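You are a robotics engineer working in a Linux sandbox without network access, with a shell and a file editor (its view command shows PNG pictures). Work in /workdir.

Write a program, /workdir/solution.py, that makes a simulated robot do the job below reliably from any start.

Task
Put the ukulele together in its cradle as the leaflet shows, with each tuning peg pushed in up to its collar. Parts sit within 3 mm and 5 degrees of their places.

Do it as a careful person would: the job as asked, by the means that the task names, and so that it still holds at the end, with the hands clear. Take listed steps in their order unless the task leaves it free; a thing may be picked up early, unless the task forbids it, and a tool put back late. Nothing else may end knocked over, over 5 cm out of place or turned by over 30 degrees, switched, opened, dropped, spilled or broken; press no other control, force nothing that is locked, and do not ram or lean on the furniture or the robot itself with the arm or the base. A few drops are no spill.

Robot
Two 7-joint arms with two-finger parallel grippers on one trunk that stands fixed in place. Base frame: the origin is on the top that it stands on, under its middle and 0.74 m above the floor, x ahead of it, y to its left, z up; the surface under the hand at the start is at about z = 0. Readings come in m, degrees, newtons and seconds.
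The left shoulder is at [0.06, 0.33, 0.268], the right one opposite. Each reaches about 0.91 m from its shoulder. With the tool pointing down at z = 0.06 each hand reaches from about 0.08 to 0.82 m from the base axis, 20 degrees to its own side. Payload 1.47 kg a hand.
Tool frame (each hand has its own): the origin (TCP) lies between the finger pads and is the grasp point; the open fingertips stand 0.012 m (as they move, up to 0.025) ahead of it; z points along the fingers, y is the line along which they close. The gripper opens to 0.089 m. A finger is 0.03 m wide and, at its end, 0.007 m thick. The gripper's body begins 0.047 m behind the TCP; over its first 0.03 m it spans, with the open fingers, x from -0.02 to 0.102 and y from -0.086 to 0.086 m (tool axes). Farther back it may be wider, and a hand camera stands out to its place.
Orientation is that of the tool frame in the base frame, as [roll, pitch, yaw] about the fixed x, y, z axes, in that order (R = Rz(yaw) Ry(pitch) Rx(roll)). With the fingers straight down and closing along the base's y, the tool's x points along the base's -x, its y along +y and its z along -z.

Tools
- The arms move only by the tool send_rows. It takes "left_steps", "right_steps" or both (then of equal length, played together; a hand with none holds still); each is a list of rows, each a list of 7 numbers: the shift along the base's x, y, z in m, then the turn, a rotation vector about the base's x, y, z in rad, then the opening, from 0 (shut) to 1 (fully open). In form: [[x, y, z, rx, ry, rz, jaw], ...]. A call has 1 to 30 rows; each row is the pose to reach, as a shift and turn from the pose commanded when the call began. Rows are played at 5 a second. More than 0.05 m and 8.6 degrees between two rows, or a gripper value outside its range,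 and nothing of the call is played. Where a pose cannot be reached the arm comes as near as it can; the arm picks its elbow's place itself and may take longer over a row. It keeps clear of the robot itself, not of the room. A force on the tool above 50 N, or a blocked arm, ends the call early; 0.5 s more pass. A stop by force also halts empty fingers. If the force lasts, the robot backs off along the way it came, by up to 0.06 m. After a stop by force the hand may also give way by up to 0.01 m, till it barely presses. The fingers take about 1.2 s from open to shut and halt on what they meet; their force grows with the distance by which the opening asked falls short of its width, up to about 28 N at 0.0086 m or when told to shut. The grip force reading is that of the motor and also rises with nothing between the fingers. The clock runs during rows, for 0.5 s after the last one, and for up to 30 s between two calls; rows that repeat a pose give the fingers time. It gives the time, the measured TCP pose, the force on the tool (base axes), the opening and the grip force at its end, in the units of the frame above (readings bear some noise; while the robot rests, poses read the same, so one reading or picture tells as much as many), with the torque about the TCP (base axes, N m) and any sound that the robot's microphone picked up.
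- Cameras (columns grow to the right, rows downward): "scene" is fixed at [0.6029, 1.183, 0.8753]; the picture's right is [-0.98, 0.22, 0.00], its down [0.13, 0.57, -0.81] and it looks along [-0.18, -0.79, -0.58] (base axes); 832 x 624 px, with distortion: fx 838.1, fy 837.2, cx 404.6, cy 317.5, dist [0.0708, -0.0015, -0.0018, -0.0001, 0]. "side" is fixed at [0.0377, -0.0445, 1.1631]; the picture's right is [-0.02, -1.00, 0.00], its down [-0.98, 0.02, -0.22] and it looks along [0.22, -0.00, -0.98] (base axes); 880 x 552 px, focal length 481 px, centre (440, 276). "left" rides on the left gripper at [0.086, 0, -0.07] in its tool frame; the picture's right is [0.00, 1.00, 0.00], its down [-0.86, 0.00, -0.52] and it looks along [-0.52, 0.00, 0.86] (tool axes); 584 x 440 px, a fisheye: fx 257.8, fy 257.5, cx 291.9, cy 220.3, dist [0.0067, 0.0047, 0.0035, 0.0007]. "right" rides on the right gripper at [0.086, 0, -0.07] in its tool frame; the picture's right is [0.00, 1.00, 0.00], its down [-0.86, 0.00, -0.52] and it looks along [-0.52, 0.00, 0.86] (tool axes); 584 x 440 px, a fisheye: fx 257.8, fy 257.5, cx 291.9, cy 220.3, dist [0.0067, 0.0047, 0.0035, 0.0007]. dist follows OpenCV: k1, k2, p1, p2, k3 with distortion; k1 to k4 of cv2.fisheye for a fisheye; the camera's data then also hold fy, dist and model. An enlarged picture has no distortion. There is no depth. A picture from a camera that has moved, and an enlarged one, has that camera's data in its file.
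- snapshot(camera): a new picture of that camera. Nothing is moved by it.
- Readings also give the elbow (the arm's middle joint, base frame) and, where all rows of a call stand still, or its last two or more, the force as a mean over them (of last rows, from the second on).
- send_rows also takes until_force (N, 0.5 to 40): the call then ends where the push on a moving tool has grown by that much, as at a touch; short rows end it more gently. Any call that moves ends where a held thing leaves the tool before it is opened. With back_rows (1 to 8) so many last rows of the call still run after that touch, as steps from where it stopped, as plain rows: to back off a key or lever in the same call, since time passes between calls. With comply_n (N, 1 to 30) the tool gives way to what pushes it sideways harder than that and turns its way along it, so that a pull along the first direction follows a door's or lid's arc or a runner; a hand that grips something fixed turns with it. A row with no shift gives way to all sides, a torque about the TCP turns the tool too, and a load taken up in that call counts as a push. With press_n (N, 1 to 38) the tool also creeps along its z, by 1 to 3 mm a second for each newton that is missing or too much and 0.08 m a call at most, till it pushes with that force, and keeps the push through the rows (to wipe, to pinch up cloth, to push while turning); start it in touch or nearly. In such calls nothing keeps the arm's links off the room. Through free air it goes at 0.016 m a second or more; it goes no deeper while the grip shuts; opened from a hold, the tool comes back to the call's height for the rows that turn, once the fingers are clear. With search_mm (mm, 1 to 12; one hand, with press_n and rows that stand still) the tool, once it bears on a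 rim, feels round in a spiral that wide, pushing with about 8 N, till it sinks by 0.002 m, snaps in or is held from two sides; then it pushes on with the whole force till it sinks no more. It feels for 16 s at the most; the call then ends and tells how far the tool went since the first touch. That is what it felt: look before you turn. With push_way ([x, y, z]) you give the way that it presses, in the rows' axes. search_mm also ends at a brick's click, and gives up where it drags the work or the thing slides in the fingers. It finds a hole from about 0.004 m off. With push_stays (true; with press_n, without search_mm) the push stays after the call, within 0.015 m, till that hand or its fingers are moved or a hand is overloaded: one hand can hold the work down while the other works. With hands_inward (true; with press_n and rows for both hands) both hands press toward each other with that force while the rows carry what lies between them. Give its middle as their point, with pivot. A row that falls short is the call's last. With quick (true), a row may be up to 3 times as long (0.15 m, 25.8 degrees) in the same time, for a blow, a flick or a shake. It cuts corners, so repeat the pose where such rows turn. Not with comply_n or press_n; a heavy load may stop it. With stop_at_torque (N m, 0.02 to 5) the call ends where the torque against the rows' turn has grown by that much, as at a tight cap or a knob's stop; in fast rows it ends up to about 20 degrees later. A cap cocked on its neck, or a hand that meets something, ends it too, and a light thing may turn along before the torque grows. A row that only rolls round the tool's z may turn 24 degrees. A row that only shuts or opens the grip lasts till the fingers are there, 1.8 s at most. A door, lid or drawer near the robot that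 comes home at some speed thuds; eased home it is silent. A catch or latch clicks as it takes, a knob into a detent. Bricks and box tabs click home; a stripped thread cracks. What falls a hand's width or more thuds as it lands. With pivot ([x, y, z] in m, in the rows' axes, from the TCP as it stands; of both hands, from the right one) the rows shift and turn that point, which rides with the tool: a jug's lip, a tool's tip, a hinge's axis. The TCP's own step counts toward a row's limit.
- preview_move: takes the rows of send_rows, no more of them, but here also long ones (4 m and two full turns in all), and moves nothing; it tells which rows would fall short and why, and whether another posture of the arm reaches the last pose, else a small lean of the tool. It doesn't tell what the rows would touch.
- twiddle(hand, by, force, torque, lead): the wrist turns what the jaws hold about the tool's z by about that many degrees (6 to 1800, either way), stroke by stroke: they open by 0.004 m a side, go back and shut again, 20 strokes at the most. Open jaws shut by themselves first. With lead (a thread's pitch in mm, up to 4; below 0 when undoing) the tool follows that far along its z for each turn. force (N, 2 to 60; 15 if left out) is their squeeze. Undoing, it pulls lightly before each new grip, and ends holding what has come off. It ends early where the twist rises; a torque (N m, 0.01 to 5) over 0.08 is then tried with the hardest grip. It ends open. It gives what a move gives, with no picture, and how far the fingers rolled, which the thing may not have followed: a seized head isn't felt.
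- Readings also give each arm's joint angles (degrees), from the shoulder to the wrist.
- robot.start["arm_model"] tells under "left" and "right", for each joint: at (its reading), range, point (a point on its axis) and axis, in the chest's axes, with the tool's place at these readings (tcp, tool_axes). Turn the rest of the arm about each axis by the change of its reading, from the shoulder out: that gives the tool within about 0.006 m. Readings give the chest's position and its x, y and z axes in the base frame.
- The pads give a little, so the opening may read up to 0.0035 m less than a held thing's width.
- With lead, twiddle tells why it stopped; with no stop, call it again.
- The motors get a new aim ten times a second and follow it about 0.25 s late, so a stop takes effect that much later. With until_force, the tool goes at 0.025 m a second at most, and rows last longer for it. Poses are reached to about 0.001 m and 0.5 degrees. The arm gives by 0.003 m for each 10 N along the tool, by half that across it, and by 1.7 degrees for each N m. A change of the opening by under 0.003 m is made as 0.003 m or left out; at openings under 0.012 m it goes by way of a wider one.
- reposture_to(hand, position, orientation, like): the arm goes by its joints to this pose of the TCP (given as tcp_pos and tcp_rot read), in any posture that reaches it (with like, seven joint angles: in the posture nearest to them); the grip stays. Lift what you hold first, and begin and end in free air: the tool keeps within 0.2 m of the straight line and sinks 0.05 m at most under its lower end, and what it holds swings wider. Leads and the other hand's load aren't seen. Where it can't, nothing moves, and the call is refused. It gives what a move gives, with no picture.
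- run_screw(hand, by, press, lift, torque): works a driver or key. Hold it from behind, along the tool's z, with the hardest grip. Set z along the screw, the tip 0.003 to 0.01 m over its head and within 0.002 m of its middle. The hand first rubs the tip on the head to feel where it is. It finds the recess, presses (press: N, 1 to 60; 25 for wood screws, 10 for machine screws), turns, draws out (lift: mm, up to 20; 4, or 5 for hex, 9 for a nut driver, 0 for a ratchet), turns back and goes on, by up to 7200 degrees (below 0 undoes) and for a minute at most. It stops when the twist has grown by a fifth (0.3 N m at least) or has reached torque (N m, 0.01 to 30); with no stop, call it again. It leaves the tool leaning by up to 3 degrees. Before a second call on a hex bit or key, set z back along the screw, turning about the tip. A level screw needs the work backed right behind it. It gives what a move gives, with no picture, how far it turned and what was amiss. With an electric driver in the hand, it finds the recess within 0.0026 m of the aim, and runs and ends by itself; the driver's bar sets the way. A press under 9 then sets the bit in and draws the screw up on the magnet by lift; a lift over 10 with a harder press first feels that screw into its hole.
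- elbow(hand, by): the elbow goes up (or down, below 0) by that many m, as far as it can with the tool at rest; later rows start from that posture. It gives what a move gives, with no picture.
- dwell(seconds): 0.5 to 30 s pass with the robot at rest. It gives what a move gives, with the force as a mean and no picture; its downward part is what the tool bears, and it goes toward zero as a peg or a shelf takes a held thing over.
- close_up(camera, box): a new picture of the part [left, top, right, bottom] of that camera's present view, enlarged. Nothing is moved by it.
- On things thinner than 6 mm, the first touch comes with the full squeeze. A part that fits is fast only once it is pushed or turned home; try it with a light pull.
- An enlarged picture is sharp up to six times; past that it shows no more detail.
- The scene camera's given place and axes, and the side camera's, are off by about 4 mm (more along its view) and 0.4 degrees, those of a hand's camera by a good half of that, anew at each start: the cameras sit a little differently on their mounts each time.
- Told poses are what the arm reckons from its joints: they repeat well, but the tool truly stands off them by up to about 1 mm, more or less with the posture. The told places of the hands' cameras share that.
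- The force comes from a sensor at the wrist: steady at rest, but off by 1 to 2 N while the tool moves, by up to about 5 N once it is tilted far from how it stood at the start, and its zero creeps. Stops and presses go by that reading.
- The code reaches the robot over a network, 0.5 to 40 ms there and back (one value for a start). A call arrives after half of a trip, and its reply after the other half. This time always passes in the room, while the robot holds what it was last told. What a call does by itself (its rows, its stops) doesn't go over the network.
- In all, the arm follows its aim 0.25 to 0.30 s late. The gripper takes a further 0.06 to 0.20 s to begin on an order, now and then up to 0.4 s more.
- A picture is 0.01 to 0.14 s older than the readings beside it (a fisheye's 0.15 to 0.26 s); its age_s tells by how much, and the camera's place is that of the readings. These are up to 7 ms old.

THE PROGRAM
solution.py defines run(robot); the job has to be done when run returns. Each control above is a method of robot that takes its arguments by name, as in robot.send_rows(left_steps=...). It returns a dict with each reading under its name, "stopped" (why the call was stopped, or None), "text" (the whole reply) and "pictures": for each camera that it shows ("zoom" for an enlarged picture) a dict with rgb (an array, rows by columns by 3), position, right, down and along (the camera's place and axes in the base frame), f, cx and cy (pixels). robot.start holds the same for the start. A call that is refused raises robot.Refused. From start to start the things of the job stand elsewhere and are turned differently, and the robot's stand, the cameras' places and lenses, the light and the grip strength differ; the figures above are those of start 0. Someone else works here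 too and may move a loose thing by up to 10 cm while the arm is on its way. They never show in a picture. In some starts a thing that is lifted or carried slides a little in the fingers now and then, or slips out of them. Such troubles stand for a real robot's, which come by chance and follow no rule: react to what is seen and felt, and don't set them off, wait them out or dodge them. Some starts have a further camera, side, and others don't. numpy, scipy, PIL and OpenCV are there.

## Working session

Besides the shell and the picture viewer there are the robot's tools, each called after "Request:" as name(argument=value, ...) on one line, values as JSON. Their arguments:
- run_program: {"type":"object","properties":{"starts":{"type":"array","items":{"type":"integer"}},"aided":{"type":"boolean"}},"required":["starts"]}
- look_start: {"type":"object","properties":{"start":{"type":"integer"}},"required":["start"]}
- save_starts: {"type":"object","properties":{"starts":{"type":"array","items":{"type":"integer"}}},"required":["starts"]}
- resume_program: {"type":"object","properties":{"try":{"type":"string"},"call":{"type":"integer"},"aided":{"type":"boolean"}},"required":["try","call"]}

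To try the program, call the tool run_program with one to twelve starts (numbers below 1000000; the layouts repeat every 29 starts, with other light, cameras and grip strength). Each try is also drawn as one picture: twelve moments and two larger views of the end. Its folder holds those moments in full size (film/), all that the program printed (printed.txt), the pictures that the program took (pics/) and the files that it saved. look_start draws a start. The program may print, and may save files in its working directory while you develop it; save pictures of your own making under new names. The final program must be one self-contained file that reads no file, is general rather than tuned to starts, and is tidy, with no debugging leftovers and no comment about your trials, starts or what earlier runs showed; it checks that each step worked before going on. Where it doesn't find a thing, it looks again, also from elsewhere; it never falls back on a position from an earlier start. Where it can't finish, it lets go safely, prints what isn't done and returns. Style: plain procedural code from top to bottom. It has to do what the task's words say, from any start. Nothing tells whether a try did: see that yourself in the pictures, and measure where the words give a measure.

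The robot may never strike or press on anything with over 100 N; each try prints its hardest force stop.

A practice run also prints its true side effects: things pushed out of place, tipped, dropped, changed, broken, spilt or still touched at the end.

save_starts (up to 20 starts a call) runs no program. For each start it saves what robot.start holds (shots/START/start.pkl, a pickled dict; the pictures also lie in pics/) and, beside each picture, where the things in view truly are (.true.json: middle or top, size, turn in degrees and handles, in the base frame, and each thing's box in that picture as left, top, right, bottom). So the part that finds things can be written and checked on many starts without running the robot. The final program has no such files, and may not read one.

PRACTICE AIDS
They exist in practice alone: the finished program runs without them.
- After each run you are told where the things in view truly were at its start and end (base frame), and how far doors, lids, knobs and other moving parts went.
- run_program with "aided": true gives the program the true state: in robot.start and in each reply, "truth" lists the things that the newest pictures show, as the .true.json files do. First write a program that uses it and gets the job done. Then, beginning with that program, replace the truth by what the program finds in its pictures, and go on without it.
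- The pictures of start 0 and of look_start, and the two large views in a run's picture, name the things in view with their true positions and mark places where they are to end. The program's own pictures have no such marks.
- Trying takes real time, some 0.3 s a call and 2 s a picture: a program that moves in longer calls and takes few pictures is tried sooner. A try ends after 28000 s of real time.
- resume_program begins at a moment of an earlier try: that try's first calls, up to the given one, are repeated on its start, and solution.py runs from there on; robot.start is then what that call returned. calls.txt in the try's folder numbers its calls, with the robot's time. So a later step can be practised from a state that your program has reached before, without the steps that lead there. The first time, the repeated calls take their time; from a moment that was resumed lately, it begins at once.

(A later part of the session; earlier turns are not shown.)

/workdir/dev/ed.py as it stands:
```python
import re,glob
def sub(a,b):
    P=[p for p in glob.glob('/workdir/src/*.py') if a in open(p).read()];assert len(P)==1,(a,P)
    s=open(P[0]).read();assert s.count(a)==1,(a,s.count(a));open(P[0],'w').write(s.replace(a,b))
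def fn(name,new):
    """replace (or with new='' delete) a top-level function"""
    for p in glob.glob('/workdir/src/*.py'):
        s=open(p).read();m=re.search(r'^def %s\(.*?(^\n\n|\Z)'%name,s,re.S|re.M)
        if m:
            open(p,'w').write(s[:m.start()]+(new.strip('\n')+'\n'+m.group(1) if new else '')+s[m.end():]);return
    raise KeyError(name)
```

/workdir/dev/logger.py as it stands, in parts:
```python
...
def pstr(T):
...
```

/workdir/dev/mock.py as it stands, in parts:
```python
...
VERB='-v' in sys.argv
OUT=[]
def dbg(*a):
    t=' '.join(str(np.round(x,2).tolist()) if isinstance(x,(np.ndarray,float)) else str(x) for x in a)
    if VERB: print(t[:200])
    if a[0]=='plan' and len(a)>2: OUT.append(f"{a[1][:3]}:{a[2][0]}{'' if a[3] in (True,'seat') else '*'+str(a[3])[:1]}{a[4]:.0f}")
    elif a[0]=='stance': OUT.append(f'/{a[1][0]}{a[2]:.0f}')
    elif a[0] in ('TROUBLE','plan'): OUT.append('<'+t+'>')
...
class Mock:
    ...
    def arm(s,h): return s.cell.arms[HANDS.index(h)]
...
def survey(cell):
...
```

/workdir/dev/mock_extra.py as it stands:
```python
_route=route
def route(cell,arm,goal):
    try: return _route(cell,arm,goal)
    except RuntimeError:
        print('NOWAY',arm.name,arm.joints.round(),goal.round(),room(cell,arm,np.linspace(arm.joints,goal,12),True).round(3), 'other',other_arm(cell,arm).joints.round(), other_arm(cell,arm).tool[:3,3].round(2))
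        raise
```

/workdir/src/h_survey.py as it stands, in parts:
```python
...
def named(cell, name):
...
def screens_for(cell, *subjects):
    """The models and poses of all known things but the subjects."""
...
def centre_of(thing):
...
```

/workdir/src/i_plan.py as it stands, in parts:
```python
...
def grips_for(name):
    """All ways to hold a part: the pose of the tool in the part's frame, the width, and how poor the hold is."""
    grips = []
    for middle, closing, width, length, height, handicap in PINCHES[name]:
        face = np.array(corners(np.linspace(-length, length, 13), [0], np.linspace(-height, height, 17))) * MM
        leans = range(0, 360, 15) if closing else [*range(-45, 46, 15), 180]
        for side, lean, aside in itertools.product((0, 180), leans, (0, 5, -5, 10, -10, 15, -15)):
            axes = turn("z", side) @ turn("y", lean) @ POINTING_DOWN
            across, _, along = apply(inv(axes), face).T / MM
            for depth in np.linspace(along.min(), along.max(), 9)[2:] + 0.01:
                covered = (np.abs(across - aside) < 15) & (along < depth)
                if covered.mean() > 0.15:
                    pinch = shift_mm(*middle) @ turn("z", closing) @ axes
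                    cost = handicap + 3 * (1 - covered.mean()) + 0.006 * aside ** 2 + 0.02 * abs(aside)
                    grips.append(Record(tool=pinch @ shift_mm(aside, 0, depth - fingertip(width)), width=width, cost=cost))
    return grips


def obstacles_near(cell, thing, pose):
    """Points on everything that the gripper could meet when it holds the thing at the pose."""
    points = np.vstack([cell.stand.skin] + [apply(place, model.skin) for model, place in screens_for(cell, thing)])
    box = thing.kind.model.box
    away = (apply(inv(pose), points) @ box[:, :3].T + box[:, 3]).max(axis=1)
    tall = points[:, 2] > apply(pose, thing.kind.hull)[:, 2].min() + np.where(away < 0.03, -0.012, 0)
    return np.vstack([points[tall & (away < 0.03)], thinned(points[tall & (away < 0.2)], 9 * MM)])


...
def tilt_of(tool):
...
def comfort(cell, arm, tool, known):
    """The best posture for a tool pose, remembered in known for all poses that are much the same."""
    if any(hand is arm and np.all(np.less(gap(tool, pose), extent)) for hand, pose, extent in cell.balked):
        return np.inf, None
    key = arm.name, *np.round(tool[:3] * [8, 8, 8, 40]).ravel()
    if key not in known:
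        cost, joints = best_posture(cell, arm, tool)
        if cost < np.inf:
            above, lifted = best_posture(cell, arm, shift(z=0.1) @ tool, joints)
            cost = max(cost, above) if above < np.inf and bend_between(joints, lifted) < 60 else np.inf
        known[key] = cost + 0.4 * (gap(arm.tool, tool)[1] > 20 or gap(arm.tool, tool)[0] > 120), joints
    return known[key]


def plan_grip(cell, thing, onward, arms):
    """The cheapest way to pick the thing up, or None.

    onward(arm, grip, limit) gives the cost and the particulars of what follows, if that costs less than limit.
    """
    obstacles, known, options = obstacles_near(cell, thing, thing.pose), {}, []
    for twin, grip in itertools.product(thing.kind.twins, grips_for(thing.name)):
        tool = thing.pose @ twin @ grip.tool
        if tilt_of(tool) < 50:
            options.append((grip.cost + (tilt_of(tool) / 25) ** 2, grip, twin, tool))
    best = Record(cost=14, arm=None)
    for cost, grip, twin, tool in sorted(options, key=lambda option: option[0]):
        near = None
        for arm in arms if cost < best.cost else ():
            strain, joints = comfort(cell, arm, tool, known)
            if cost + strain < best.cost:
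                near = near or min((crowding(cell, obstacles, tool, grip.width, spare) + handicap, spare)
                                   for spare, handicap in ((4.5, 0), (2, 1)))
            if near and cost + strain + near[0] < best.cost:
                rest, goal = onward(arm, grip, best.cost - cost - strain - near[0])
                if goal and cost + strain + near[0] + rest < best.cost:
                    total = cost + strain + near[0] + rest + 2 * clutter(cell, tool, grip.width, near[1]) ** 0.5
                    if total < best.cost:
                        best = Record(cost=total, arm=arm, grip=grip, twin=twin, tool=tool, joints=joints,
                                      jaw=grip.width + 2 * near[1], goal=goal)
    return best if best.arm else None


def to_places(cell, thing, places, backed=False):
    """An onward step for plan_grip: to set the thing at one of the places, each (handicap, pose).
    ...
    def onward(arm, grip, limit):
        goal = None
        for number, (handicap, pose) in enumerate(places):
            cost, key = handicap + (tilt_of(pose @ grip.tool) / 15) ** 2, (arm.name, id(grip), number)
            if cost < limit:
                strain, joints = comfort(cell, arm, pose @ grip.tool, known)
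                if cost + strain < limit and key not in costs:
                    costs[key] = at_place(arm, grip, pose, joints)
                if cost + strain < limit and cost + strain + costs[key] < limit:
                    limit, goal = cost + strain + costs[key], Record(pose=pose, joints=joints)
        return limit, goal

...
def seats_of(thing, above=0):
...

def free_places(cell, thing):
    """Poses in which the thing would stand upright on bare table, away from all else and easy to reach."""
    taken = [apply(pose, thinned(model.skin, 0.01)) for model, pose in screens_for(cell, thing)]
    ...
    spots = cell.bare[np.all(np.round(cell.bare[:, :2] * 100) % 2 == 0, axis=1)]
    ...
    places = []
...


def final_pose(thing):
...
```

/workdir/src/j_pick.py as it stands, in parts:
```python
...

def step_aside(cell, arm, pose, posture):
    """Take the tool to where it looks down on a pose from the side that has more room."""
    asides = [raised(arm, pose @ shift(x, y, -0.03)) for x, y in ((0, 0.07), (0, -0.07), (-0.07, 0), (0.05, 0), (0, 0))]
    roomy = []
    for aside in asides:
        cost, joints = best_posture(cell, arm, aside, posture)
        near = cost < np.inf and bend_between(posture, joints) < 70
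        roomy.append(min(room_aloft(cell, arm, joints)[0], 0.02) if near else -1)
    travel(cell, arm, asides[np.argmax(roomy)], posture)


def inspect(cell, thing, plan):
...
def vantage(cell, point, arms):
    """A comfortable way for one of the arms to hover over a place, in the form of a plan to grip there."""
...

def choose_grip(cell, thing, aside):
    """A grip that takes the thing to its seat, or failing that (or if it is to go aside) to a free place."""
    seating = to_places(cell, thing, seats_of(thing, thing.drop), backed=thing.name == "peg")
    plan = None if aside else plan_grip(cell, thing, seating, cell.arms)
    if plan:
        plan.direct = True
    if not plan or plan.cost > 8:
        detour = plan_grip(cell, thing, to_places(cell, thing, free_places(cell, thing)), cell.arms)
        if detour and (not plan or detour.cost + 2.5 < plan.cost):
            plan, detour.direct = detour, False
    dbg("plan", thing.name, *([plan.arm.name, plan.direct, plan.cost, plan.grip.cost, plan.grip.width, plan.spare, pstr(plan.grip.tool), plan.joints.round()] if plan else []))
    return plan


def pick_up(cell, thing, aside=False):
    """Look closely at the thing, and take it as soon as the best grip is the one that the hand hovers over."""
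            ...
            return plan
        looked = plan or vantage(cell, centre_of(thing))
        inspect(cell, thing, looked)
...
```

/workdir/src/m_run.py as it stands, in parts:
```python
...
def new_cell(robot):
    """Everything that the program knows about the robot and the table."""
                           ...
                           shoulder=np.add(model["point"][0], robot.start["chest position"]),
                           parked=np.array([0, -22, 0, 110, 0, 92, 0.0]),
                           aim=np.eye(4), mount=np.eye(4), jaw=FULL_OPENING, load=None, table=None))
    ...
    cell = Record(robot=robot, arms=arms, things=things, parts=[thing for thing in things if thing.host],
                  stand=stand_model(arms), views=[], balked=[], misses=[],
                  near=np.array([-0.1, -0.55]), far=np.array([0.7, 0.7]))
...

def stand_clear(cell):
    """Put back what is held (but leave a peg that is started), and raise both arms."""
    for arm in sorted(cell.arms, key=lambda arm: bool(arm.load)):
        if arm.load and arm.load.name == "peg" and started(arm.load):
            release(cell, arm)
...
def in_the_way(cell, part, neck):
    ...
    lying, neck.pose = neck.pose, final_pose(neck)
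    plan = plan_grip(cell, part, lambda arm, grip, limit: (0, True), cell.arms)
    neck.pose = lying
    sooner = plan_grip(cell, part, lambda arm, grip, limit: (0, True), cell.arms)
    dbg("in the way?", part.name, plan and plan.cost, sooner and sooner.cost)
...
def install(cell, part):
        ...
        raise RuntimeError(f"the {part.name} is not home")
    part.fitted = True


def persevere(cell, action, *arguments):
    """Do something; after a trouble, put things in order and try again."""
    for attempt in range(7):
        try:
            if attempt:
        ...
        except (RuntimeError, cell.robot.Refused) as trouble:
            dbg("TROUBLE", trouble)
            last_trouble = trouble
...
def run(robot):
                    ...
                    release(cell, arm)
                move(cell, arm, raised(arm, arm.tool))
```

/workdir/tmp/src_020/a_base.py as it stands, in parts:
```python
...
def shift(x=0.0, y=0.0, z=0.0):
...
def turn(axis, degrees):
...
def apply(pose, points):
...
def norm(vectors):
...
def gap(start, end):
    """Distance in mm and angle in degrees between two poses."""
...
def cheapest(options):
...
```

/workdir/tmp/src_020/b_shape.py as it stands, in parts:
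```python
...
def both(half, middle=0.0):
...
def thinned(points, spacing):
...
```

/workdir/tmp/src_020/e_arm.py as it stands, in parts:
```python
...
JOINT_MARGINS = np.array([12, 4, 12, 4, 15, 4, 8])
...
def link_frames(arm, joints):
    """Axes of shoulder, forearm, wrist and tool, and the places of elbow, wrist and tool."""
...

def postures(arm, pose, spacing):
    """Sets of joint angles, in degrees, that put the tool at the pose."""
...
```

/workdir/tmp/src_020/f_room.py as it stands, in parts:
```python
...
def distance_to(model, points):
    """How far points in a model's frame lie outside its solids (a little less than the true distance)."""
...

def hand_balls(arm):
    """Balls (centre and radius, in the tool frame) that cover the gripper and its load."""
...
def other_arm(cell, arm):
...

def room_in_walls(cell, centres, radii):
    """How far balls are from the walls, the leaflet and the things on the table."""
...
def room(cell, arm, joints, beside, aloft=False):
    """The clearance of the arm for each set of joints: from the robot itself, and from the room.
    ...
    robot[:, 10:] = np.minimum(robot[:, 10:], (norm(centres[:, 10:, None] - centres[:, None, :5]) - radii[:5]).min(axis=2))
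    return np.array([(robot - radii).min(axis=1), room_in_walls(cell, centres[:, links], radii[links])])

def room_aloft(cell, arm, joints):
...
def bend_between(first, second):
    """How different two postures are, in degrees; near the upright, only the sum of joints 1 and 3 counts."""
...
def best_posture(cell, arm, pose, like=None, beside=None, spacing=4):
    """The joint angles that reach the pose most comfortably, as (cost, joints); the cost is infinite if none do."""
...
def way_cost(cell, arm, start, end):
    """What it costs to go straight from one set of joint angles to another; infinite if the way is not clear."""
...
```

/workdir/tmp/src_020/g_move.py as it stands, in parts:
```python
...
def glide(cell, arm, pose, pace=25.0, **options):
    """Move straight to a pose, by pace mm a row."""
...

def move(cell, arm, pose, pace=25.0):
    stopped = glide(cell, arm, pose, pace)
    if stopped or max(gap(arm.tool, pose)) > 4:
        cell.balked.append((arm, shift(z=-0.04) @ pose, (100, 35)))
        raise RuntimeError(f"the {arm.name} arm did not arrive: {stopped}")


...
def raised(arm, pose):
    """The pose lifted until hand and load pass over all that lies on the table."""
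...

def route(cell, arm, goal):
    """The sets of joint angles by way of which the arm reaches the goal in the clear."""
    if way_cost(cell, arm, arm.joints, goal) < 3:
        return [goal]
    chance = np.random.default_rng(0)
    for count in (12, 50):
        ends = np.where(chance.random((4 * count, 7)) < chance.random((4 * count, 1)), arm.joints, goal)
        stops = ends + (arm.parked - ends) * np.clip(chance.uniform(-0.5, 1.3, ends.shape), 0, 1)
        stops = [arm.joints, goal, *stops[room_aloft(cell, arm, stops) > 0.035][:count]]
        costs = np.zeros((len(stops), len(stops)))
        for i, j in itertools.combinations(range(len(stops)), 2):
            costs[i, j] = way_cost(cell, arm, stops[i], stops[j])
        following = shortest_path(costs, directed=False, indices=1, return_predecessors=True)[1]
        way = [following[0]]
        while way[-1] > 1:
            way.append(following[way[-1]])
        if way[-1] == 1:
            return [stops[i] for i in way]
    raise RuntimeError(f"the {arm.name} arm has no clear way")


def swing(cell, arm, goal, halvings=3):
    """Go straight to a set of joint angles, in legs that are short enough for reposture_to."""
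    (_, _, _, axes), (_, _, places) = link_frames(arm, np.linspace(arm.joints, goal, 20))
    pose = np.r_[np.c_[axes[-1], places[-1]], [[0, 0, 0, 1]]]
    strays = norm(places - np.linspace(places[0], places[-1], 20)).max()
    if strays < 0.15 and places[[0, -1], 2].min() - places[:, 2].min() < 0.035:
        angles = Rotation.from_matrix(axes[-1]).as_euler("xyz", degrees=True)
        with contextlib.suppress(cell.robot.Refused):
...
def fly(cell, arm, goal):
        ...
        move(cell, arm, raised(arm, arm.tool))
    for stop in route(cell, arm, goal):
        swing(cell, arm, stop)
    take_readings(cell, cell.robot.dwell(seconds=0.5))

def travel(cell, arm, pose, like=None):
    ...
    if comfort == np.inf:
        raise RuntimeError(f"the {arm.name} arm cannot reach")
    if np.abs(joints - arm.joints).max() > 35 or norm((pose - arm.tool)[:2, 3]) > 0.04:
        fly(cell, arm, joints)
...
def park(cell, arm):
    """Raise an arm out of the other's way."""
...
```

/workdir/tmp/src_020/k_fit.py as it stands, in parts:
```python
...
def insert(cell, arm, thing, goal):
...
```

```bash
cd /workdir/dev && python3 - <<'E'
from ed import *
sub("plan.grip.width, plan.spare, pstr","plan.grip.width, plan.jaw, pstr")
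sub("plan or vantage(cell, centre_of(thing))","plan or vantage(cell, centre_of(thing), cell.arms)")
E
timeout 500 python3 mock.py 0 17 -v | cut -c1-170 | grep -vE "^(fed|seen|held|grasped|RESULT)" | uniq | tail -42
```

```text
plan brace left True 3.58 1.06 10 19.0 [0.0, 0.0, 12.8][180.0, 0.0, -0.0] [75.0, 40.0, -2.0, 94.0, 2.0, 45.0, 12.0]
plan brace left True 3.18 1.06 10 19.0 [0.0, 0.0, 12.8][180.0, 0.0, -0.0] [75.0, 40.0, -2.0, 94.0, 2.0, 45.0, 12.0]
in the way? saddle 3.79 3.74
plan neck left True 2.59 1.36 38.32 47.32 [130.0, 0.0, 17.76][180.0, 0.0, -0.0] [46.0, 41.0, 3.0, 86.0, -2.0, 53.0, -40.0]
plan neck left True 2.19 1.36 38.32 47.32 [130.0, 0.0, 17.76][180.0, 0.0, -0.0] [46.0, 41.0, 3.0, 86.0, -2.0, 53.0, -40.0]
plan soundboard left True 3.83 0.0 62.2 71.2 [-51.65, 0.0, 20.33][180.0, 0.0, 180.0] [-35.0, -8.0, 4.0, 162.0, 1.0, 25.0, 76.0]
plan soundboard left True 3.43 0.0 62.2 71.2 [-51.65, 0.0, 20.33][180.0, 0.0, 180.0] [-35.0, -8.0, 4.0, 162.0, 1.0, 25.0, 76.0]
plan rosette right True 1.71 0.35 57.8 66.8 [0.0, 0.0, 15.99][180.0, 0.0, -0.0] [-19.0, 24.0, 1.0, 121.0, -1.0, 34.0, 56.0]
plan rosette right True 1.31 0.35 57.8 66.8 [0.0, 0.0, 15.99][180.0, 0.0, -0.0] [-19.0, 24.0, 1.0, 121.0, -1.0, 34.0, 56.0]
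plan bridge right True 8.28 1.06 24 33.0 [0.0, 0.0, 18.12][180.0, 0.0, -0.0] [162.0, -15.0, -69.0, 164.0, 146.0, -25.0, -136.0]
plan bridge right True 7.88 1.06 24 33.0 [0.0, 0.0, 18.12][180.0, 0.0, -0.0] [162.0, -15.0, -69.0, 164.0, 146.0, -25.0, -136.0]
plan saddle right True 4.97 2.14 4 13.0 [0.0, 0.0, 18.5][180.0, 0.0, 180.0] [15.0, -4.0, -14.0, 163.0, -3.0, 21.0, 140.0]
TROUBLE the right arm cannot reach
plan saddle right True 5.37 2.14 4 13.0 [0.0, 0.0, 18.5][180.0, 0.0, 180.0] [15.0, -4.0, -14.0, 163.0, -3.0, 21.0, 140.0]
plan saddle right True 4.97 2.14 4 13.0 [0.0, 0.0, 18.5][180.0, 0.0, 180.0] [15.0, -4.0, -14.0, 163.0, -3.0, 21.0, 140.0]
TROUBLE the right arm cannot reach
plan saddle right True 5.37 2.14 4 13.0 [0.0, 0.0, 18.5][180.0, 0.0, 180.0] [15.0, -4.0, -14.0, 163.0, -3.0, 21.0, 140.0]
plan saddle right True 4.97 2.14 4 13.0 [0.0, 0.0, 18.5][180.0, 0.0, 180.0] [15.0, -4.0, -14.0, 163.0, -3.0, 21.0, 140.0]
TROUBLE the right arm cannot reach
plan saddle right True 5.37 2.14 4 13.0 [0.0, 0.0, 18.5][180.0, 0.0, 180.0] [15.0, -4.0, -14.0, 163.0, -3.0, 21.0, 140.0]
plan saddle right True 4.97 2.14 4 13.0 [0.0, 0.0, 18.5][180.0, 0.0, 180.0] [15.0, -4.0, -14.0, 163.0, -3.0, 21.0, 140.0]
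TROUBLE the right arm cannot reach
plan saddle right True 5.37 2.14 4 13.0 [0.0, 0.0, 18.5][180.0, 0.0, 180.0] [15.0, -4.0, -14.0, 163.0, -3.0, 21.0, 140.0]
plan saddle right True 4.97 2.14 4 13.0 [0.0, 0.0, 18.5][180.0, 0.0, 180.0] [15.0, -4.0, -14.0, 163.0, -3.0, 21.0, 140.0]
TROUBLE the right arm cannot reach
plan saddle right True 5.37 2.14 4 13.0 [0.0, 0.0, 18.5][180.0, 0.0, 180.0] [15.0, -4.0, -14.0, 163.0, -3.0, 21.0, 140.0]
plan saddle right True 4.97 2.14 4 13.0 [0.0, 0.0, 18.5][180.0, 0.0, 180.0] [15.0, -4.0, -14.0, 163.0, -3.0, 21.0, 140.0]
TROUBLE the right arm cannot reach
plan saddle right True 5.37 2.14 4 13.0 [0.0, 0.0, 18.5][180.0, 0.0, 180.0] [15.0, -4.0, -14.0, 163.0, -3.0, 21.0, 140.0]
plan saddle right True 4.97 2.14 4 13.0 [0.0, 0.0, 18.5][180.0, 0.0, 180.0] [15.0, -4.0, -14.0, 163.0, -3.0, 21.0, 140.0]
TROUBLE the right arm cannot reach
Stopped, because the right arm cannot reach. Not fitted: saddle, string guide, fretboard, peg, peg, peg, peg
17 41s 360 bra:l4 bra:l3 nec:l3 nec:l2 sou:l4 sou:l3 ros:r2 ros:r1 bri:r8 sad:r5 <TROUBLE the right arm cannot reach> sad:r5 <TROUBLE the right arm cannot reach> sad:r5 <
```

```bash
cd /workdir/dev && python3 - <<'E'
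from ed import *
sub('dbg("TROUBLE", trouble)','dbg("TROUBLE", trouble, "@", "/".join(frame.name for frame in __import__("traceback").extract_tb(trouble.__traceback__)[1:]))')
E
cat >> mock_extra.py <<'E'
_travel=travel
def travel(cell,arm,pose,like=None):
    try: return _travel(cell,arm,pose,like)
    except RuntimeError as e:
        if VERB and 'reach' in str(e):
            J=postures(arm,raised(arm,pose),.5);print('NOREACH',arm.name,pstr(pose),len(J),room(cell,arm,J,other_arm(cell,arm).joints).min(0).max() if len(J) else '',other_arm(cell,arm).joints.round())
        raise
E
timeout 500 python3 mock.py 0 17 -v | cut -c1-170 | grep -E "^(TROU|NOREA)" | head -2
```

```text
NOREACH right [320.0, 251.65, 151.5][-180.0, 0.0, 180.0] 349 0.001621155034620958 [  0. -22.   0. 110.   0.  92.   0.]
TROUBLE the right arm cannot reach @ install/bring_to_seat/step_aside/travel/travel
```

```bash
cd /workdir/dev && python3 - <<'E'
from ed import *
sub("parked=np.array([0, -22, 0, 110, 0, 92, 0.0]),","parked=np.array([-35 if name == \"left\" else 0, -22, 0, 110, 0, 92, 0.0]),")
fn('step_aside','''
def step_aside(cell, arm, pose, posture):
    """Take the tool to where it looks down on a pose from the side that has more room."""
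    options = [(1, raised(arm, pose))]
    for x, y in (0, 0.07), (0, -0.07), (-0.07, 0), (0.05, 0), (0, 0):
        aside = raised(arm, pose @ shift(x, y, -0.03))
        cost, joints = best_posture(cell, arm, aside, posture)
        if cost < np.inf and bend_between(posture, joints) < 70:
            options.append((-min(room_aloft(cell, arm, joints)[0], 0.02), aside))
    travel(cell, arm, cheapest(options)[1], posture)
''')
sub('''        cell.balked.append((arm, shift(z=-0.04) @ pose, (100, 35)))
        raise RuntimeError(f"the {arm.name} arm did not arrive: {stopped}")
''','''        balk(cell, arm, pose, f"did not arrive: {stopped}")
''')
sub('''        raise RuntimeError(f"the {arm.name} arm cannot reach")
''','''        balk(cell, arm, pose, "cannot reach")
''')
sub('''def move(cell, arm, pose, pace=25.0):''','''def balk(cell, arm, pose, message):
    """Give up the present attempt, and keep later plans away from this pose of the tool."""
    cell.balked.append((arm, shift(z=-0.04) @ pose, (100, 35)))
    raise RuntimeError(f"the {arm.name} arm {message}")


def move(cell, arm, pose, pace=25.0):''')
sub('''    for attempt in range(7):
        try:''','''    cell.balked.clear()
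    for attempt in range(7):
        try:''')
sub('''    if any(hand is arm and np.all(np.less(gap(tool, pose), extent)) for hand, pose, extent in cell.balked):
        return np.inf, None
''','''    balks = sum(hand is arm and np.all(np.less(gap(tool, pose), extent)) for hand, pose, extent in cell.balked)
''')
sub('''    return known[key]
''','''    return known[key][0] + 4 * balks, known[key][1]
''')
E
sed -i 's/\[:520\]/[:400]/; s/OUT.append(.<.+t+.>.)/OUT.append("<"+t[8:]+">")/' mock.py; python3 - <<'E'
s=open('/workdir/dev/mock.py').read()
s=s.replace("if a[0]=='plan' and len(a)>2: OUT.append(","if a[0]=='plan' and len(a)>2 and not sys._getframe(2).f_locals['looked']: pass\n    elif a[0]=='plan' and len(a)>2: OUT.append(")
s=s.replace("elif a[0]=='stance':","elif a[0]=='stance' and a[2]>5:")
open('/workdir/dev/mock.py','w').write(s)
E
cat > mk.sh <<'E'
#!/bin/bash
cd /workdir/dev; (python3 mock.py 0 "$@" & python3 mock.py 1 "$@"; wait) > /workdir/tmp/mock.txt 2>&1; grep -vE "^The uku|^Stopped" /workdir/tmp/mock.txt | cut -c1-420 | tail -60
E
./mk.sh
```

```text
Still running in the background as job /tmp/bash_jobs.1000/20422f04eb66 (pid 5385).
```

```bash
cat /tmp/bash_jobs.1000/20422f04eb66/stdout | cut -c1-330
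```

```text
   0.033  0.048]
 [ 0.141 -0.001 -0.168 -0.253 -0.233 -0.116  0.015  0.016  0.023  0.046
   0.082  0.098]] other [-35. -22.   0. 110.   0.  92.   0.] [0.35 0.53 0.4 ]
21 44s 221 bra:r4 str:r*F4 nec:l2 sou:l3 ros:r3 <the right arm has no clear way @ install/fetch/pick_up/inspect/step_aside/travel/travel/fly/route/route>
The arms could not be parked, because the left arm cannot reach.
23 27s 274 bra:l4 nec:l2 sou:l3 ros:r1 bri:l4 sad:r5 str:l5 <the left arm did not arrive: mock: falls short @ install/bring_to_seat/step_aside/travel/travel/fly/move/balk> <the left arm cannot reach @ stand_clear/set_down/travel/travel/balk>
16 76s 536 bra:l8 nec:l2 sou:l5 ros:l3 bri:r8 sad:r4 str:l5 fre:r3 peg:l4 /r6 peg:r*F5 peg:r7 /l5 peg:r7 peg:r6
18 85s 575 bra:l4 bri:r*F4 nec:l2 sou:l3 ros:r7 bri:r3 sad:r3 str:l4 fre:r3 peg:l4 /r6 peg:r*F3 peg:r7 /l5 peg:r*F6 peg:r5 peg:r6
NOWAY left [  80.  -52.  -45.  163.  -38.   65. -113.] [ 43.  14.  62. 126. -17.  48.  54.] [[ 0.047  0.073  0.095  0.115  0.115  0.106  0.087  0.062  0.024 -0.003
  -0.01   0.003]
 [ 0.141  0.141  0.141  0.141  0.141  0.141  0.141  0.141  0.141  0.128
   0.124  0.132]] other [  0. -22.   0. 110.   0.  92.   0.] [ 0.41 -0.33  0.4 ]
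NOWAY left [-35. -22.  -0. 110.   0.  92.   0.] [ 43.  14.  62. 126. -17.  48.  54.] [[ 0.218  0.223  0.221  0.219  0.217  0.209  0.189  0.198  0.124  0.03
  -0.02   0.003]
 [ 0.141  0.141  0.141  0.141  0.141  0.141  0.141  0.141  0.141  0.141
   0.141  0.132]] other [  0. -22.   0. 110.   0.  92.   0.] [ 0.41 -0.33  0.4 ]
NOWAY left [-35. -22.  -0. 110.   0.  92.   0.] [ 43.  14.  62. 126. -17.  48.  54.] [[ 0.218  0.223  0.221  0.219  0.217  0.209  0.189  0.198  0.124  0.03
  -0.02   0.003]
 [ 0.141  0.141  0.141  0.141  0.141  0.141  0.141  0.141  0.141  0.141
   0.141  0.132]] other [  0. -22.   0. 110.   0.  92.   0.] [ 0.41 -0.33  0.4 ]
NOWAY left [-35. -22.  -0. 110.   0.  92.   0.] [ 43.  14.  62. 126. -17.  48.  54.] [[ 0.218  0.223  0.221  0.219  0.217  0.209  0.189  0.198  0.124  0.03
  -0.02   0.003]
 [ 0.141  0.141  0.141  0.141  0.141  0.141  0.141  0.141  0.141  0.141
   0.141  0.132]] other [  0. -22.   0. 110.   0.  92.   0.] [ 0.41 -0.33  0.4 ]
NOWAY left [-35. -22.  -0. 110.   0.  92.   0.] [ 43.  14.  62. 126. -17.  48.  54.] [[ 0.218  0.223  0.221  0.219  0.217  0.209  0.189  0.198  0.124  0.03
  -0.02   0.003]
 [ 0.141  0.141  0.141  0.141  0.141  0.141  0.141  0.141  0.141  0.141
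   0.141  0.132]] other [  0. -22.   0. 110.   0.  92.   0.] [ 0.41 -0.33  0.4 ]
NOWAY left [-35. -22.  -0. 110.   0.  92.   0.] [ 43.  14.  62. 126. -17.  48.  54.] [[ 0.218  0.223  0.221  0.219  0.217  0.209  0.189  0.198  0.124  0.03
  -0.02   0.003]
 [ 0.141  0.141  0.141  0.141  0.141  0.141  0.141  0.141  0.141  0.141
   0.141  0.132]] other [  0. -22.   0. 110.   0.  92.   0.] [ 0.41 -0.33  0.4 ]
NOWAY left [-35. -22.  -0. 110.   0.  92.   0.] [ 43.  14.  62. 126. -17.  48.  54.] [[ 0.218  0.223  0.221  0.219  0.217  0.209  0.189  0.198  0.124  0.03
  -0.02   0.003]
 [ 0.141  0.141  0.141  0.141  0.141  0.141  0.141  0.141  0.141  0.141
   0.141  0.132]] other [  0. -22.   0. 110.   0.  92.   0.] [ 0.41 -0.33  0.4 ]
20 43s 265 bra:l3 nec:l3 sou:l4 ros:r2 bri:r2 sad:l6 <the left arm has no clear way @ install/fetch/pick_up/inspect/step_aside/travel/travel/fly/route/route>
25 193s 827 bra:r3 bri:r*F7 nec:l2 sou:l4 ros:r2 bri:r3 sad:r4 str:l3 fre:l3 peg:r*F6 peg:r*F2 <no grip brings the peg to its seat @ install/fetch> peg:r*F2 <no grip brings the peg to its seat @ install/fetch> peg:r*F2 <no grip brings the peg to its seat @ install/fetch> peg:r*F2 <no grip brings the peg to its seat @ install/fet
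22 52s 272 bra:l3 sad:l*F5 nec:l2 sou:l4 ros:r4 bri:r4 sad:l5 <ing guide> <no arm can look there @ install/fetch/pick_up/vantage> <ing guide> <no arm can look there @ install/fetch/pick_up/vantage> <ing guide> <no arm can look there @ install/fetch/pick_up/vantage> <ing guide> <no arm can look there @ install/fetch/pick_up/vanta
27 56s 274 bra:r7 nec:l2 sou:l4 ros:r3 bri:r3 <dle> <there is no grip on the saddle @ install/fetch/pick_up> <dle> <there is no grip on the saddle @ install/fetch/pick_up> <dle> <there is no grip on the saddle @ install/fetch/pick_up> <dle> <there is no grip on the saddle @ install/fetch/pick_up> <dle> <there is no grip on the s
NOWAY left [  1.  13.  57. 125. -15.  49. -22.] [-35. -22.   0. 110.   0.  92.   0.] [[0.169 0.166 0.176 0.192 0.198 0.19  0.214 0.217 0.219 0.221 0.223 0.218]
 [0.134 0.141 0.141 0.141 0.141 0.141 0.141 0.141 0.141 0.141 0.141 0.141]] other [  4.  49.  49.  72. -18. 104.  32.] [ 0.45 -0.02  0.16]
NOWAY left [  1.  13.  57. 125. -15.  49. -22.] [-35. -22.   0. 110.   0.  92.   0.] [[0.169 0.166 0.176 0.192 0.198 0.19  0.214 0.217 0.219 0.221 0.223 0.218]
 [0.134 0.141 0.141 0.141 0.141 0.141 0.141 0.141 0.141 0.141 0.141 0.141]] other [  4.  49.  49.  72. -18. 104.  32.] [ 0.45 -0.02  0.16]
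NOWAY left [  1.  13.  57. 125. -15.  49. -22.] [-35. -22.   0. 110.   0.  92.   0.] [[0.169 0.166 0.176 0.192 0.198 0.19  0.214 0.217 0.219 0.221 0.223 0.218]
 [0.134 0.141 0.141 0.141 0.141 0.141 0.141 0.141 0.141 0.141 0.141 0.141]] other [  4.  49.  49.  72. -18. 104.  32.] [ 0.45 -0.02  0.16]
NOWAY left [  1.  13.  57. 125. -15.  49. -22.] [-35. -22.   0. 110.   0.  92.   0.] [[0.169 0.166 0.176 0.192 0.198 0.19  0.214 0.217 0.219 0.221 0.223 0.218]
 [0.134 0.141 0.141 0.141 0.141 0.141 0.141 0.141 0.141 0.141 0.141 0.141]] other [  4.  49.  49.  72. -18. 104.  32.] [ 0.45 -0.02  0.16]
NOWAY left [  1.  13.  57. 125. -15.  49. -22.] [-35. -22.   0. 110.   0.  92.   0.] [[0.169 0.166 0.176 0.192 0.198 0.19  0.214 0.217 0.219 0.221 0.223 0.218]
 [0.134 0.141 0.141 0.141 0.141 0.141 0.141 0.141 0.141 0.141 0.141 0.141]] other [  4.  49.  49.  72. -18. 104.  32.] [ 0.45 -0.02  0.16]
NOWAY left [  1.  13.  57. 125. -15.  49. -22.] [-35. -22.   0. 110.   0.  92.   0.] [[0.169 0.166 0.176 0.192 0.198 0.19  0.214 0.217 0.219 0.221 0.223 0.218]
 [0.134 0.141 0.141 0.141 0.141 0.141 0.141 0.141 0.141 0.141 0.141 0.141]] other [  4.  49.  49.  72. -18. 104.  32.] [ 0.45 -0.02  0.16]
NOWAY left [  1.  13.  57. 125. -15.  49. -22.] [-35. -22.   0. 110.   0.  92.   0.] [[0.169 0.166 0.176 0.192 0.198 0.19  0.214 0.217 0.219 0.221 0.223 0.218]
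 [0.134 0.141 0.141 0.141 0.141 0.141 0.141 0.141 0.141 0.141 0.141 0.141]] other [  4.  49.  49.  72. -18. 104.  32.] [ 0.45 -0.02  0.16]
NOWAY left [  1.  13.  57. 125. -15.  49. -22.] [-35. -22.   0. 110.   0.  92.   0.] [[0.169 0.166 0.176 0.192 0.198 0.19  0.214 0.217 0.219 0.221 0.223 0.218]
 [0.134 0.141 0.141 0.141 0.141 0.141 0.141 0.141 0.141 0.141 0.141 0.141]] other [  4.  49.  49.  72. -18. 104.  32.] [ 0.45 -0.02  0.16]
The arms could not be parked, because the left arm has no clear way.
24 51s 324 bra:r8 bri:r*F6 nec:l2 sou:l3 ros:r1 bri:r2 sad:r4 str:l3 fre:l3 <the left arm has no clear way @ install/fetch/pick_up/inspect/park/fly/route/route> <the left arm has no clear way @ stand_clear/park/fly/route/route>
26 36s 424 bra:r7 sad:r*F6 nec:r4 nec:l4 nec:r4 <there is no grip on the neck @ install/fetch/pick_up> nec:l4 nec:r4 nec:l4 <there is no grip on the neck @ install/fetch/pick_up> nec:l4 nec:r4 nec:l4 <there is no grip on the neck @ install/fetch/pick_up> nec:l4 nec:r4 nec:l4 <there is no grip on the neck @ install/fetch/pick_up>
28 63s 550 bra:r3 nec:l2 sou:l3 ros:r2 bri:l5 sad:r3 str:r4 fre:r3 peg:l4 /r6 peg:r*F3 peg:r7 /l5 peg:r*F6 peg:r5 peg:r6
```

```bash
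cd /workdir && sed -i "s/        print('NOWAY'/        if VERB: print('NOWAY'/" dev/mock_extra.py && grep -E "^[0-9]+ [0-9]+s" tmp/mock.txt | sort -n | sed 's#install/##g; s#fetch/##g; s#travel/travel#travel#g' | cut -c1-210 | head -20
```

```text
0 86s 577 bra:r2 bri:l*F3 nec:l2 sou:r2 ros:l5 bri:l5 sad:r5 str:l6 fre:r3 peg:r*F5 peg:r6 /l5 peg:r*F3 peg:r7 /l5 peg:r7 peg:r6
1 72s 281 bra:r10 nec:l2 sou:l5 ros:l4 bri:r3 <dle> <there is no grip on the saddle @ pick_up> <dle> <there is no grip on the saddle @ pick_up> <dle> <there is no grip on the saddle @ pick_up> <dle> <there is n
2 89s 549 bra:r3 nec:l2 sou:l4 ros:r3 bri:l7 sad:r6 str:r5 fre:r3 peg:l4 /r6 peg:r*F3 peg:r7 /l5 peg:r7 peg:r*F5 peg:r5
3 39s 173 bra:r2 nec:l2 sou:l3 ros:l6 <the left arm has no clear way @ bring_to_seat/step_aside/travel/fly/route/route> <the left arm has no clear way @ stand_clear/park/fly/route/route>
4 75s 539 bra:r3 nec:l2 sou:l3 ros:l3 bri:r4 sad:r13 str:l4 fre:r3 peg:l4 /r6 peg:r*F3 peg:r7 /l5 peg:r7 peg:r6
5 95s 543 bra:r11 nec:r4 sou:l3 ros:l4 bri:r2 sad:r4 str:l6 fre:r3 peg:l4 /r6 peg:r*F3 peg:r6 /l5 peg:r7 peg:r6
6 66s 262 bra:r4 nec:l2 sou:l5 ros:r2 bri:r6 sad:r4 <the right arm has no clear way @ pick_up/inspect/step_aside/travel/fly/route/route>
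7 94s 359 bra:l5 nec:l2 sou:l4 ros:r2 bri:r2 sad:r13 <the right arm cannot reach @ bring_to_seat/step_aside/travel/balk> sad:r13 <the right arm cannot reach @ bring_to_seat/step_aside/travel/balk> sad:r13 <the 
8 233s 827 bra:l4 str:l*F4 nec:l2 sou:l5 ros:r7 bri:r4 sad:l7 str:l4 fre:l3 peg:r*F6 peg:r*F3 <no grip brings the peg to its seat @ fetch> peg:r*F3 <no grip brings the peg to its seat @ fetch> peg:r*F3 <no grip
9 69s 532 bra:l5 nec:l2 sou:l4 ros:r2 bri:r2 sad:r3 str:l4 fre:r3 peg:l4 /r6 peg:r*F5 peg:r7 /l5 peg:r7 peg:r6
10 74s 456 bra:l7 nec:r3 sou:l4 ros:r1 bri:r7 sad:r6 str:r4 fre:l4 peg:r*F7 peg:l5 /r6 peg:l5 peg:l4 <the right arm has no clear way @ start_peg/stand_against/travel/fly/route/route> <the left arm has no clear 
11 37s 79 <the right arm has no clear way @ pick_up/inspect/step_aside/travel/fly/route/route>
12 65s 527 bra:r3 nec:l2 sou:l5 ros:r1 bri:r4 sad:r4 str:r4 fre:r3 peg:l4 /r6 peg:r*F3 peg:r7 /l5 peg:r7 peg:r6
13 120s 574 bra:l4 ros:l*F4 nec:l2 sou:l4 ros:l3 bri:l5 sad:r5 str:l3 fre:r3 peg:l4 /r6 peg:r*F5 peg:r*F2 peg:r7 /l5 peg:r7 peg:r6
14 77s 549 bra:l4 nec:l2 sou:l4 ros:l4 bri:r5 sad:r3 str:l5 fre:r3 peg:l4 /r6 peg:r*F3 peg:r7 /l5 peg:r7 peg:r*F6 peg:r5
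15 91s 568 bra:l4 str:l*F4 nec:l2 sou:l3 ros:l8 bri:r3 sad:r4 str:l4 fre:r3 peg:l4 /r6 peg:r*F3 peg:r7 /l5 peg:r7 peg:r*F5 peg:r5
16 76s 536 bra:l8 nec:l2 sou:l5 ros:l3 bri:r8 sad:r4 str:l5 fre:r3 peg:l4 /r6 peg:r*F5 peg:r7 /l5 peg:r7 peg:r6
17 41s 299 bra:l3 nec:l2 sou:l3 ros:r1 bri:r8 sad:r5 str:l6 fre:l3 <the left arm has no clear way @ pick_up/inspect/park/fly/route/route> <the left arm has no clear way @ stand_clear/park/fly/route/route>
18 85s 575 bra:l4 bri:r*F4 nec:l2 sou:l3 ros:r7 bri:r3 sad:r3 str:l4 fre:r3 peg:l4 /r6 peg:r*F3 peg:r7 /l5 peg:r*F6 peg:r5 peg:r6
19 71s 553 bra:l3 nec:l2 sou:l3 ros:r3 bri:r5 sad:r4 str:l5 fre:r3 peg:l4 /r6 peg:r*F4 peg:r7 /l5 peg:r7 peg:r*F5 peg:r5
```

```bash
cd /workdir/dev && cat > u3.py <<'E'
from mock import *
import mock
mock.LAY=26;m=Mock(26);cell=new_cell(m);mock.survey(cell);L,R=cell.arms
L.joints=np.array([1,13,57,125,-15,49,-22.]);R.joints=np.array([4,49,49,72,-18,104,32.])
print(way_cost(cell,L,L.joints,L.parked), room_aloft(cell,L,np.linspace(L.joints,L.parked,15)).round(3))
print(link_frames(L,L.joints)[1],link_frames(R,R.joints)[1])
E
python3 u3.py; python3 mock.py 0 26 -v | grep -E "plan neck" | head -5 | cut -c1-200;  python3 mock.py 0 24 -v | grep -A2 -E "NOWAY|plan fret" | head -12 | cut -c1-200
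```

```text
inf [ 0.019 -0.021 -0.071 -0.068 -0.055 -0.     0.053  0.102  0.13   0.141
  0.141  0.141  0.141  0.141  0.141]
(array([[0.15298864, 0.28423997, 0.54705828]]), array([[0.29077625, 0.00921556, 0.37768103]]), array([[ 0.32107942, -0.05935615,  0.13036617]])) (array([[ 0.300369  , -0.27357276,  0.43423076]]), array([[ 0.54923272, -0.02785201,  0.40259748]]), array([[ 0.45337847, -0.01955719,  0.16274719]]))
plan neck left True 2.83 1.36 38.32 47.32 [130.0, 0.0, 17.76][180.0, 0.0, -0.0] [53.0, 58.0, -5.0, 57.0, 4.0, 66.0, -44.0]
plan neck right True 3.96 1.36 38.32 47.32 [130.0, 0.0, 17.76][180.0, 0.0, 180.0] [17.0, 13.0, -1.0, 131.0, 0.0, 36.0, -72.0]
plan neck left True 3.51 1.36 38.32 47.32 [130.0, 0.0, 17.76][180.0, 0.0, -0.0] [53.0, 58.0, -5.0, 57.0, 4.0, 66.0, -44.0]
plan neck right True 3.96 1.36 38.32 47.32 [130.0, 0.0, 17.76][180.0, 0.0, 180.0] [17.0, 13.0, -1.0, 131.0, 0.0, 36.0, -72.0]
plan neck right True 3.96 1.36 38.32 47.32 [130.0, 0.0, 17.76][180.0, 0.0, 180.0] [17.0, 13.0, -1.0, 131.0, 0.0, 36.0, -72.0]
plan fretboard left True 3.33 1.36 40.7 49.7 [0.0, 0.0, 20.4][180.0, 0.0, -0.0] [18.0, 16.0, 4.0, 133.0, -2.0, 32.0, -68.0]
plan fretboard left True 2.93 1.36 40.7 49.7 [0.0, 0.0, 20.4][180.0, 0.0, -0.0] [18.0, 16.0, 4.0, 133.0, -2.0, 32.0, -68.0]
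grasped 40.7 40.7 [0.0, 0.0, 0.0]
held 1 [0.0, 0.0, -0.0, -0.0, 0.0, -0.0]
--
NOWAY left [  1.  13.  57. 125. -15.  49. -22.] [-35. -22.   0. 110.   0.  92.   0.] [[0.169 0.166 0.176 0.192 0.198 0.19  0.214 0.217 0.219 0.221 0.223 0.218]
 [0.134 0.141 0.141 0.141 0.141 0.141 0.141 0.141 0.141 0.141 0.141 0.141]] other [  4.  49.  49.  72. -18. 104.  32.] [ 0.45 -0.02  0.16]
TROUBLE the left arm has no clear way @ install/fetch/pick_up/inspect/park/fly/route/route
NOWAY left [  1.  13.  57. 125. -15.  49. -22.] [-35. -22.   0. 110.   0.  92.   0.] [[0.169 0.166 0.176 0.192 0.198 0.19  0.214 0.217 0.219 0.221 0.223 0.218]
 [0.134 0.141 0.141 0.141 0.141 0.141 0.141 0.141 0.141 0.141 0.141 0.141]] other [  4.  49.  49.  72. -18. 104.  32.] [ 0.45 -0.02  0.16]
TROUBLE the left arm has no clear way @ stand_clear/park/fly/route/route
NOWAY left [  1.  13.  57. 125. -15.  49. -22.] [-35. -22.   0. 110.   0.  92.   0.] [[0.169 0.166 0.176 0.192 0.198 0.19  0.214 0.217 0.219 0.221 0.223 0.218]
```

```bash
cd /workdir/dev && cat > /tmp/e.py <<'E'
import sys; sys.path.insert(0,'/workdir/dev')
from ed import *
sub("else 0, -22, 0, 110, 0, 92, 0.0]),","else 0, -22, 0, 90, 0, 112, 0.0]),")
fn('route','''
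def route(cell, arm, goal):
    """The sets of joint angles by way of which the arm reaches the goal in the clear."""
    if way_cost(cell, arm, arm.joints, goal) < 3:
        return [goal]
    for count in 2, 6, 12:
        stops, size = [arm.joints, goal, arm.parked], (30 * count, 7)
        for end in arm.joints, goal:
            around = np.clip(cell.chance.normal(end, 8 + count, size), *(arm.limits.T - np.array(both(JOINT_MARGINS))))
            stops += list(around[np.argsort(-room_aloft(cell, arm, around))[:count]])
        ends = np.where(cell.chance.random(size) < cell.chance.random((size[0], 1)), arm.joints, goal)
        between = ends + (arm.parked - ends) * np.clip(cell.chance.uniform(-0.5, 1.3, size), 0, 1)
        stops += list(between[room_aloft(cell, arm, between) > 0.03][:5 * count])
        costs = np.zeros((len(stops), len(stops)))
        for i, j in itertools.combinations(range(len(stops)), 2):
            costs[i, j] = way_cost(cell, arm, stops[i], stops[j])
        following = shortest_path(costs, directed=False, indices=1, return_predecessors=True)[1]
        way = [following[0]]
        while way[-1] > 1:
            way.append(following[way[-1]])
        if way[-1] == 1:
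            return [stops[i] for i in way]
    balk(cell, arm, tool_for(arm, goal), "has no clear way")
''')
sub('''    (_, _, _, axes), (_, _, places) = link_frames(arm, np.linspace(arm.joints, goal, 20))
    pose = np.r_[np.c_[axes[-1], places[-1]], [[0, 0, 0, 1]]]
''','''    pose, places = tool_for(arm, goal), link_frames(arm, np.linspace(arm.joints, goal, 20))[1][-1]
''')
sub("Rotation.from_matrix(axes[-1]).as_euler","Rotation.from_matrix(pose[:3, :3]).as_euler")
sub('''def postures(arm, pose, spacing):''','''def tool_for(arm, joints):
    axes, places = link_frames(arm, joints)
    return np.r_[np.c_[axes[-1][0], places[-1][0]], [[0, 0, 0, 1]]]


def postures(arm, pose, spacing):''')
sub("views=[], balked=[], misses=[],","views=[], balked=[], misses=[], chance=np.random.default_rng(0),")
sub('''        move(cell, arm, raised(arm, arm.tool))
    for stop in route''','''        glide(cell, arm, raised(arm, arm.tool))
    if gap(arm.tool, raised(arm, arm.tool))[0] > 50:
        balk(cell, arm, arm.tool, "cannot rise")
    for stop in route''')
fn('room_in_walls','''
def room_in_walls(cell, centres, radii, aloft):
    """How far balls are from the walls, the leaflet and the things on the table."""
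    gaps = [centres[..., 2] - (0.065 if aloft else 0.025), cell.far[0] - centres[..., 0], centres[..., 1] - cell.near[1]]
    gaps += [distance_to(thing.kind.model, apply(inv(thing.pose), centres)) for thing in named(cell, "leaflet")]
    gaps += [outside_box(thing.kind, thing.pose, centres) - 0.01 for thing in named(cell, "body") + named(cell, "neck")]
    return (np.min(gaps, axis=0) - radii).min(axis=1)
''')
sub("room_in_walls(cell, centres[:, links], radii[links])","room_in_walls(cell, centres[:, links], radii[links], aloft)")
sub('''def hand_balls(arm):''','''def outside_box(kind, pose, points):
    planes = kind.model.box @ inv(pose)
    return (planes[:, :3] @ points.reshape(-1, 3).T + planes[:, 3:]).max(axis=0).reshape(points.shape[:-1])


def hand_balls(arm):''')
sub('''    box = thing.kind.model.box
    away = (apply(inv(pose), points) @ box[:, :3].T + box[:, 3]).max(axis=1)
''','''    away = outside_box(thing.kind, pose, points)
''')
sub("best_posture(cell, arm, shift(z=0.1) @ tool, joints)","best_posture(cell, arm, shift(z=max(0.08, 0.145 - tool[2, 3])) @ tool, joints)")
sub('''            cost, key = handicap + (tilt_of(pose @ grip.tool) / 15) ** 2, (arm.name, id(grip), number)
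''','''            tilt, key = tilt_of(pose @ grip.tool), (arm.name, id(grip), number)
            cost = handicap + min((tilt / 15) ** 2, 3 + tilt / 45) if tilt < 95 else np.inf
''')
sub("best = Record(cost=14, arm=None)","best = Record(cost=18, arm=None)")
sub("if covered.mean() > 0.15:","if covered.mean() > 0.15:")
sub("leans, (0, 5, -5, 10, -10, 15, -15))","leans, (0, 5, -5, 10, -10, 15, -15))")
fn('free_places','''
def seating_grips(cell, thing, seating):
    """For each arm the few grips that seat the thing best, wherever it may lie, as (cost, arm, grip)."""
    chosen = []
    for arm in cell.arms:
        found = [(14, arm, None)]
        for grip in sorted(grips_for(thing.name), key=lambda grip: grip.cost):
            rest, goal = seating(arm, grip, cheapest(found)[0] + 0.5 - grip.cost)
            found += [(grip.cost + rest, arm, grip)] if goal else []
        chosen += sorted(found[1:], key=lambda option: option[0])[:3]
    return chosen


def free_places(cell, thing, grips):
    """Poses in which the thing would stand upright on bare table, away from all else, ready for one of the grips."""
    taken = [apply(pose, thinned(model.skin, 0.01)) for model, pose in screens_for(cell, thing)]
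    taken += [apply(final_pose(part), thinned(part.kind.model.skin, 0.01)) for part in cell.parts]
    spots = cell.bare[np.all(np.round(cell.bare[:, :2] * 100) % 2 == 0, axis=1)]
    radius = thing.kind.size / 2 + 0.02
    bareness = np.sum(cdist(spots, cell.bare) < radius, axis=1) / (np.pi * (radius * 100) ** 2)
    clear = cdist(spots[:, :2], np.vstack(taken)[:, :2]).min(axis=1) - thing.kind.size / 2
    cost = 30 * np.maximum(0, 0.95 - bareness) + 100 * np.maximum(0, 0.04 - clear) + 30 * np.maximum(0, 0.16 - spots[:, 0])
    places, known = [], {}
    for arm in 2 * [arm for arm in cell.arms if any(each is arm for _, each, _ in grips)]:
        best = np.argmin(cost + ((norm(spots - arm.shoulder * [1, 1, 0]) - 0.38) / 0.2) ** 2 + norm(spots - centre_of(thing)))
        for heading in range(0, 360, 30):
            pose = shift(*spots[best]) @ turn("z", heading) @ shift(*-thing.kind.middle[:2], -thing.kind.hull[:, 2].min())
            poses = [pose @ twin for twin in thing.kind.twins[:4]]
            onward = min(rest + comfort(cell, each, pose @ grip.tool, known)[0] + (tilt_of(pose @ grip.tool) / 25) ** 2
                         for pose in poses for rest, each, grip in grips)
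            places += [(cost[best] + onward - cheapest(grips)[0], pose) for pose in poses]
        cost[norm(spots - spots[best]) < 0.08] = np.inf
    return places
''')
fn('choose_grip','''
def choose_grip(cell, thing, aside):
    """A grip that takes the thing to its seat, or to a free place if it is to go aside or is far better gripped there."""
    seating = to_places(cell, thing, seats_of(thing, thing.drop), backed=thing.name == "peg")
    grips = seating_grips(cell, thing, seating)
    plan = None if aside else plan_grip(cell, thing, seating)
    if plan:
        plan.direct = True
    if grips and (not plan or plan.cost > cheapest(grips)[0] + 5):
        detour = plan_grip(cell, thing, to_places(cell, thing, free_places(cell, thing, grips)))
        if detour and (not plan or detour.cost + 2.5 < plan.cost):
            plan, detour.direct = detour, False
    dbg("plan", thing.name, *([plan.arm.name, plan.direct, plan.cost, plan.grip.cost, plan.grip.width, plan.jaw, pstr(plan.grip.tool), plan.joints.round()] if plan else []))
    return plan
''')
sub("def plan_grip(cell, thing, onward, arms):","def plan_grip(cell, thing, onward=lambda arm, grip, limit: (0, True)):")
sub("for arm in arms if cost < best.cost else ():","for arm in cell.arms if cost < best.cost else ():")
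sub("    plan = plan_grip(cell, part, lambda arm, grip, limit: (0, True), cell.arms)","    plan = plan_grip(cell, part)")
sub("sooner = plan_grip(cell, part, lambda arm, grip, limit: (0, True), cell.arms)","sooner = plan_grip(cell, part)")
sub('''    part.fitted = True
''','''    part.fitted = True
    park(cell, other_arm(cell, plan.arm))
''')
sub('''    for arm in sorted(cell.arms, key=lambda arm: bool(arm.load)):
''','''    for arm in sorted(cell.arms, key=lambda arm: (bool(arm.load), arm is not cell.last_flown)):
''')
sub('''    for stop in route(cell, arm, goal):
''','''    for stop in route(cell, arm, goal):
        cell.last_flown = arm
''')
sub("chance=np.random.default_rng(0),","chance=np.random.default_rng(0), last_flown=None,")
E
python3 /tmp/e.py; cat > mock_extra.py <<'E'
_route=route
def route(cell,arm,goal):
    try: return _route(cell,arm,goal)
    except RuntimeError:
        if VERB: print('NOWAY',arm.name,arm.joints.round(),goal.round(),room_aloft(cell,arm,np.linspace(arm.joints,goal,9)).round(3), 'other',other_arm(cell,arm).joints.round())
        raise
E
sed -i 's/OUT.append("<"+t\[8:\]+">")/OUT.append("<"+t.replace("TROUBLE ","").replace("install\/","").replace("fetch\/","")+">")/' mock.py
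cat > mk.sh <<'E'
#!/bin/bash
cd /workdir/dev; (python3 mock.py 0 "$@" & python3 mock.py 1 "$@"; wait) > /workdir/tmp/mock.txt 2>&1; grep -vE "^The uku|^Stopped" /workdir/tmp/mock.txt | sort -n | cut -c1-230 | tail -40
E
./mk.sh 1 3 6 7 8 22 23 26
```

```text
Still running in the background as job /tmp/bash_jobs.1000/6ec299b0b286 (pid 5777).
```

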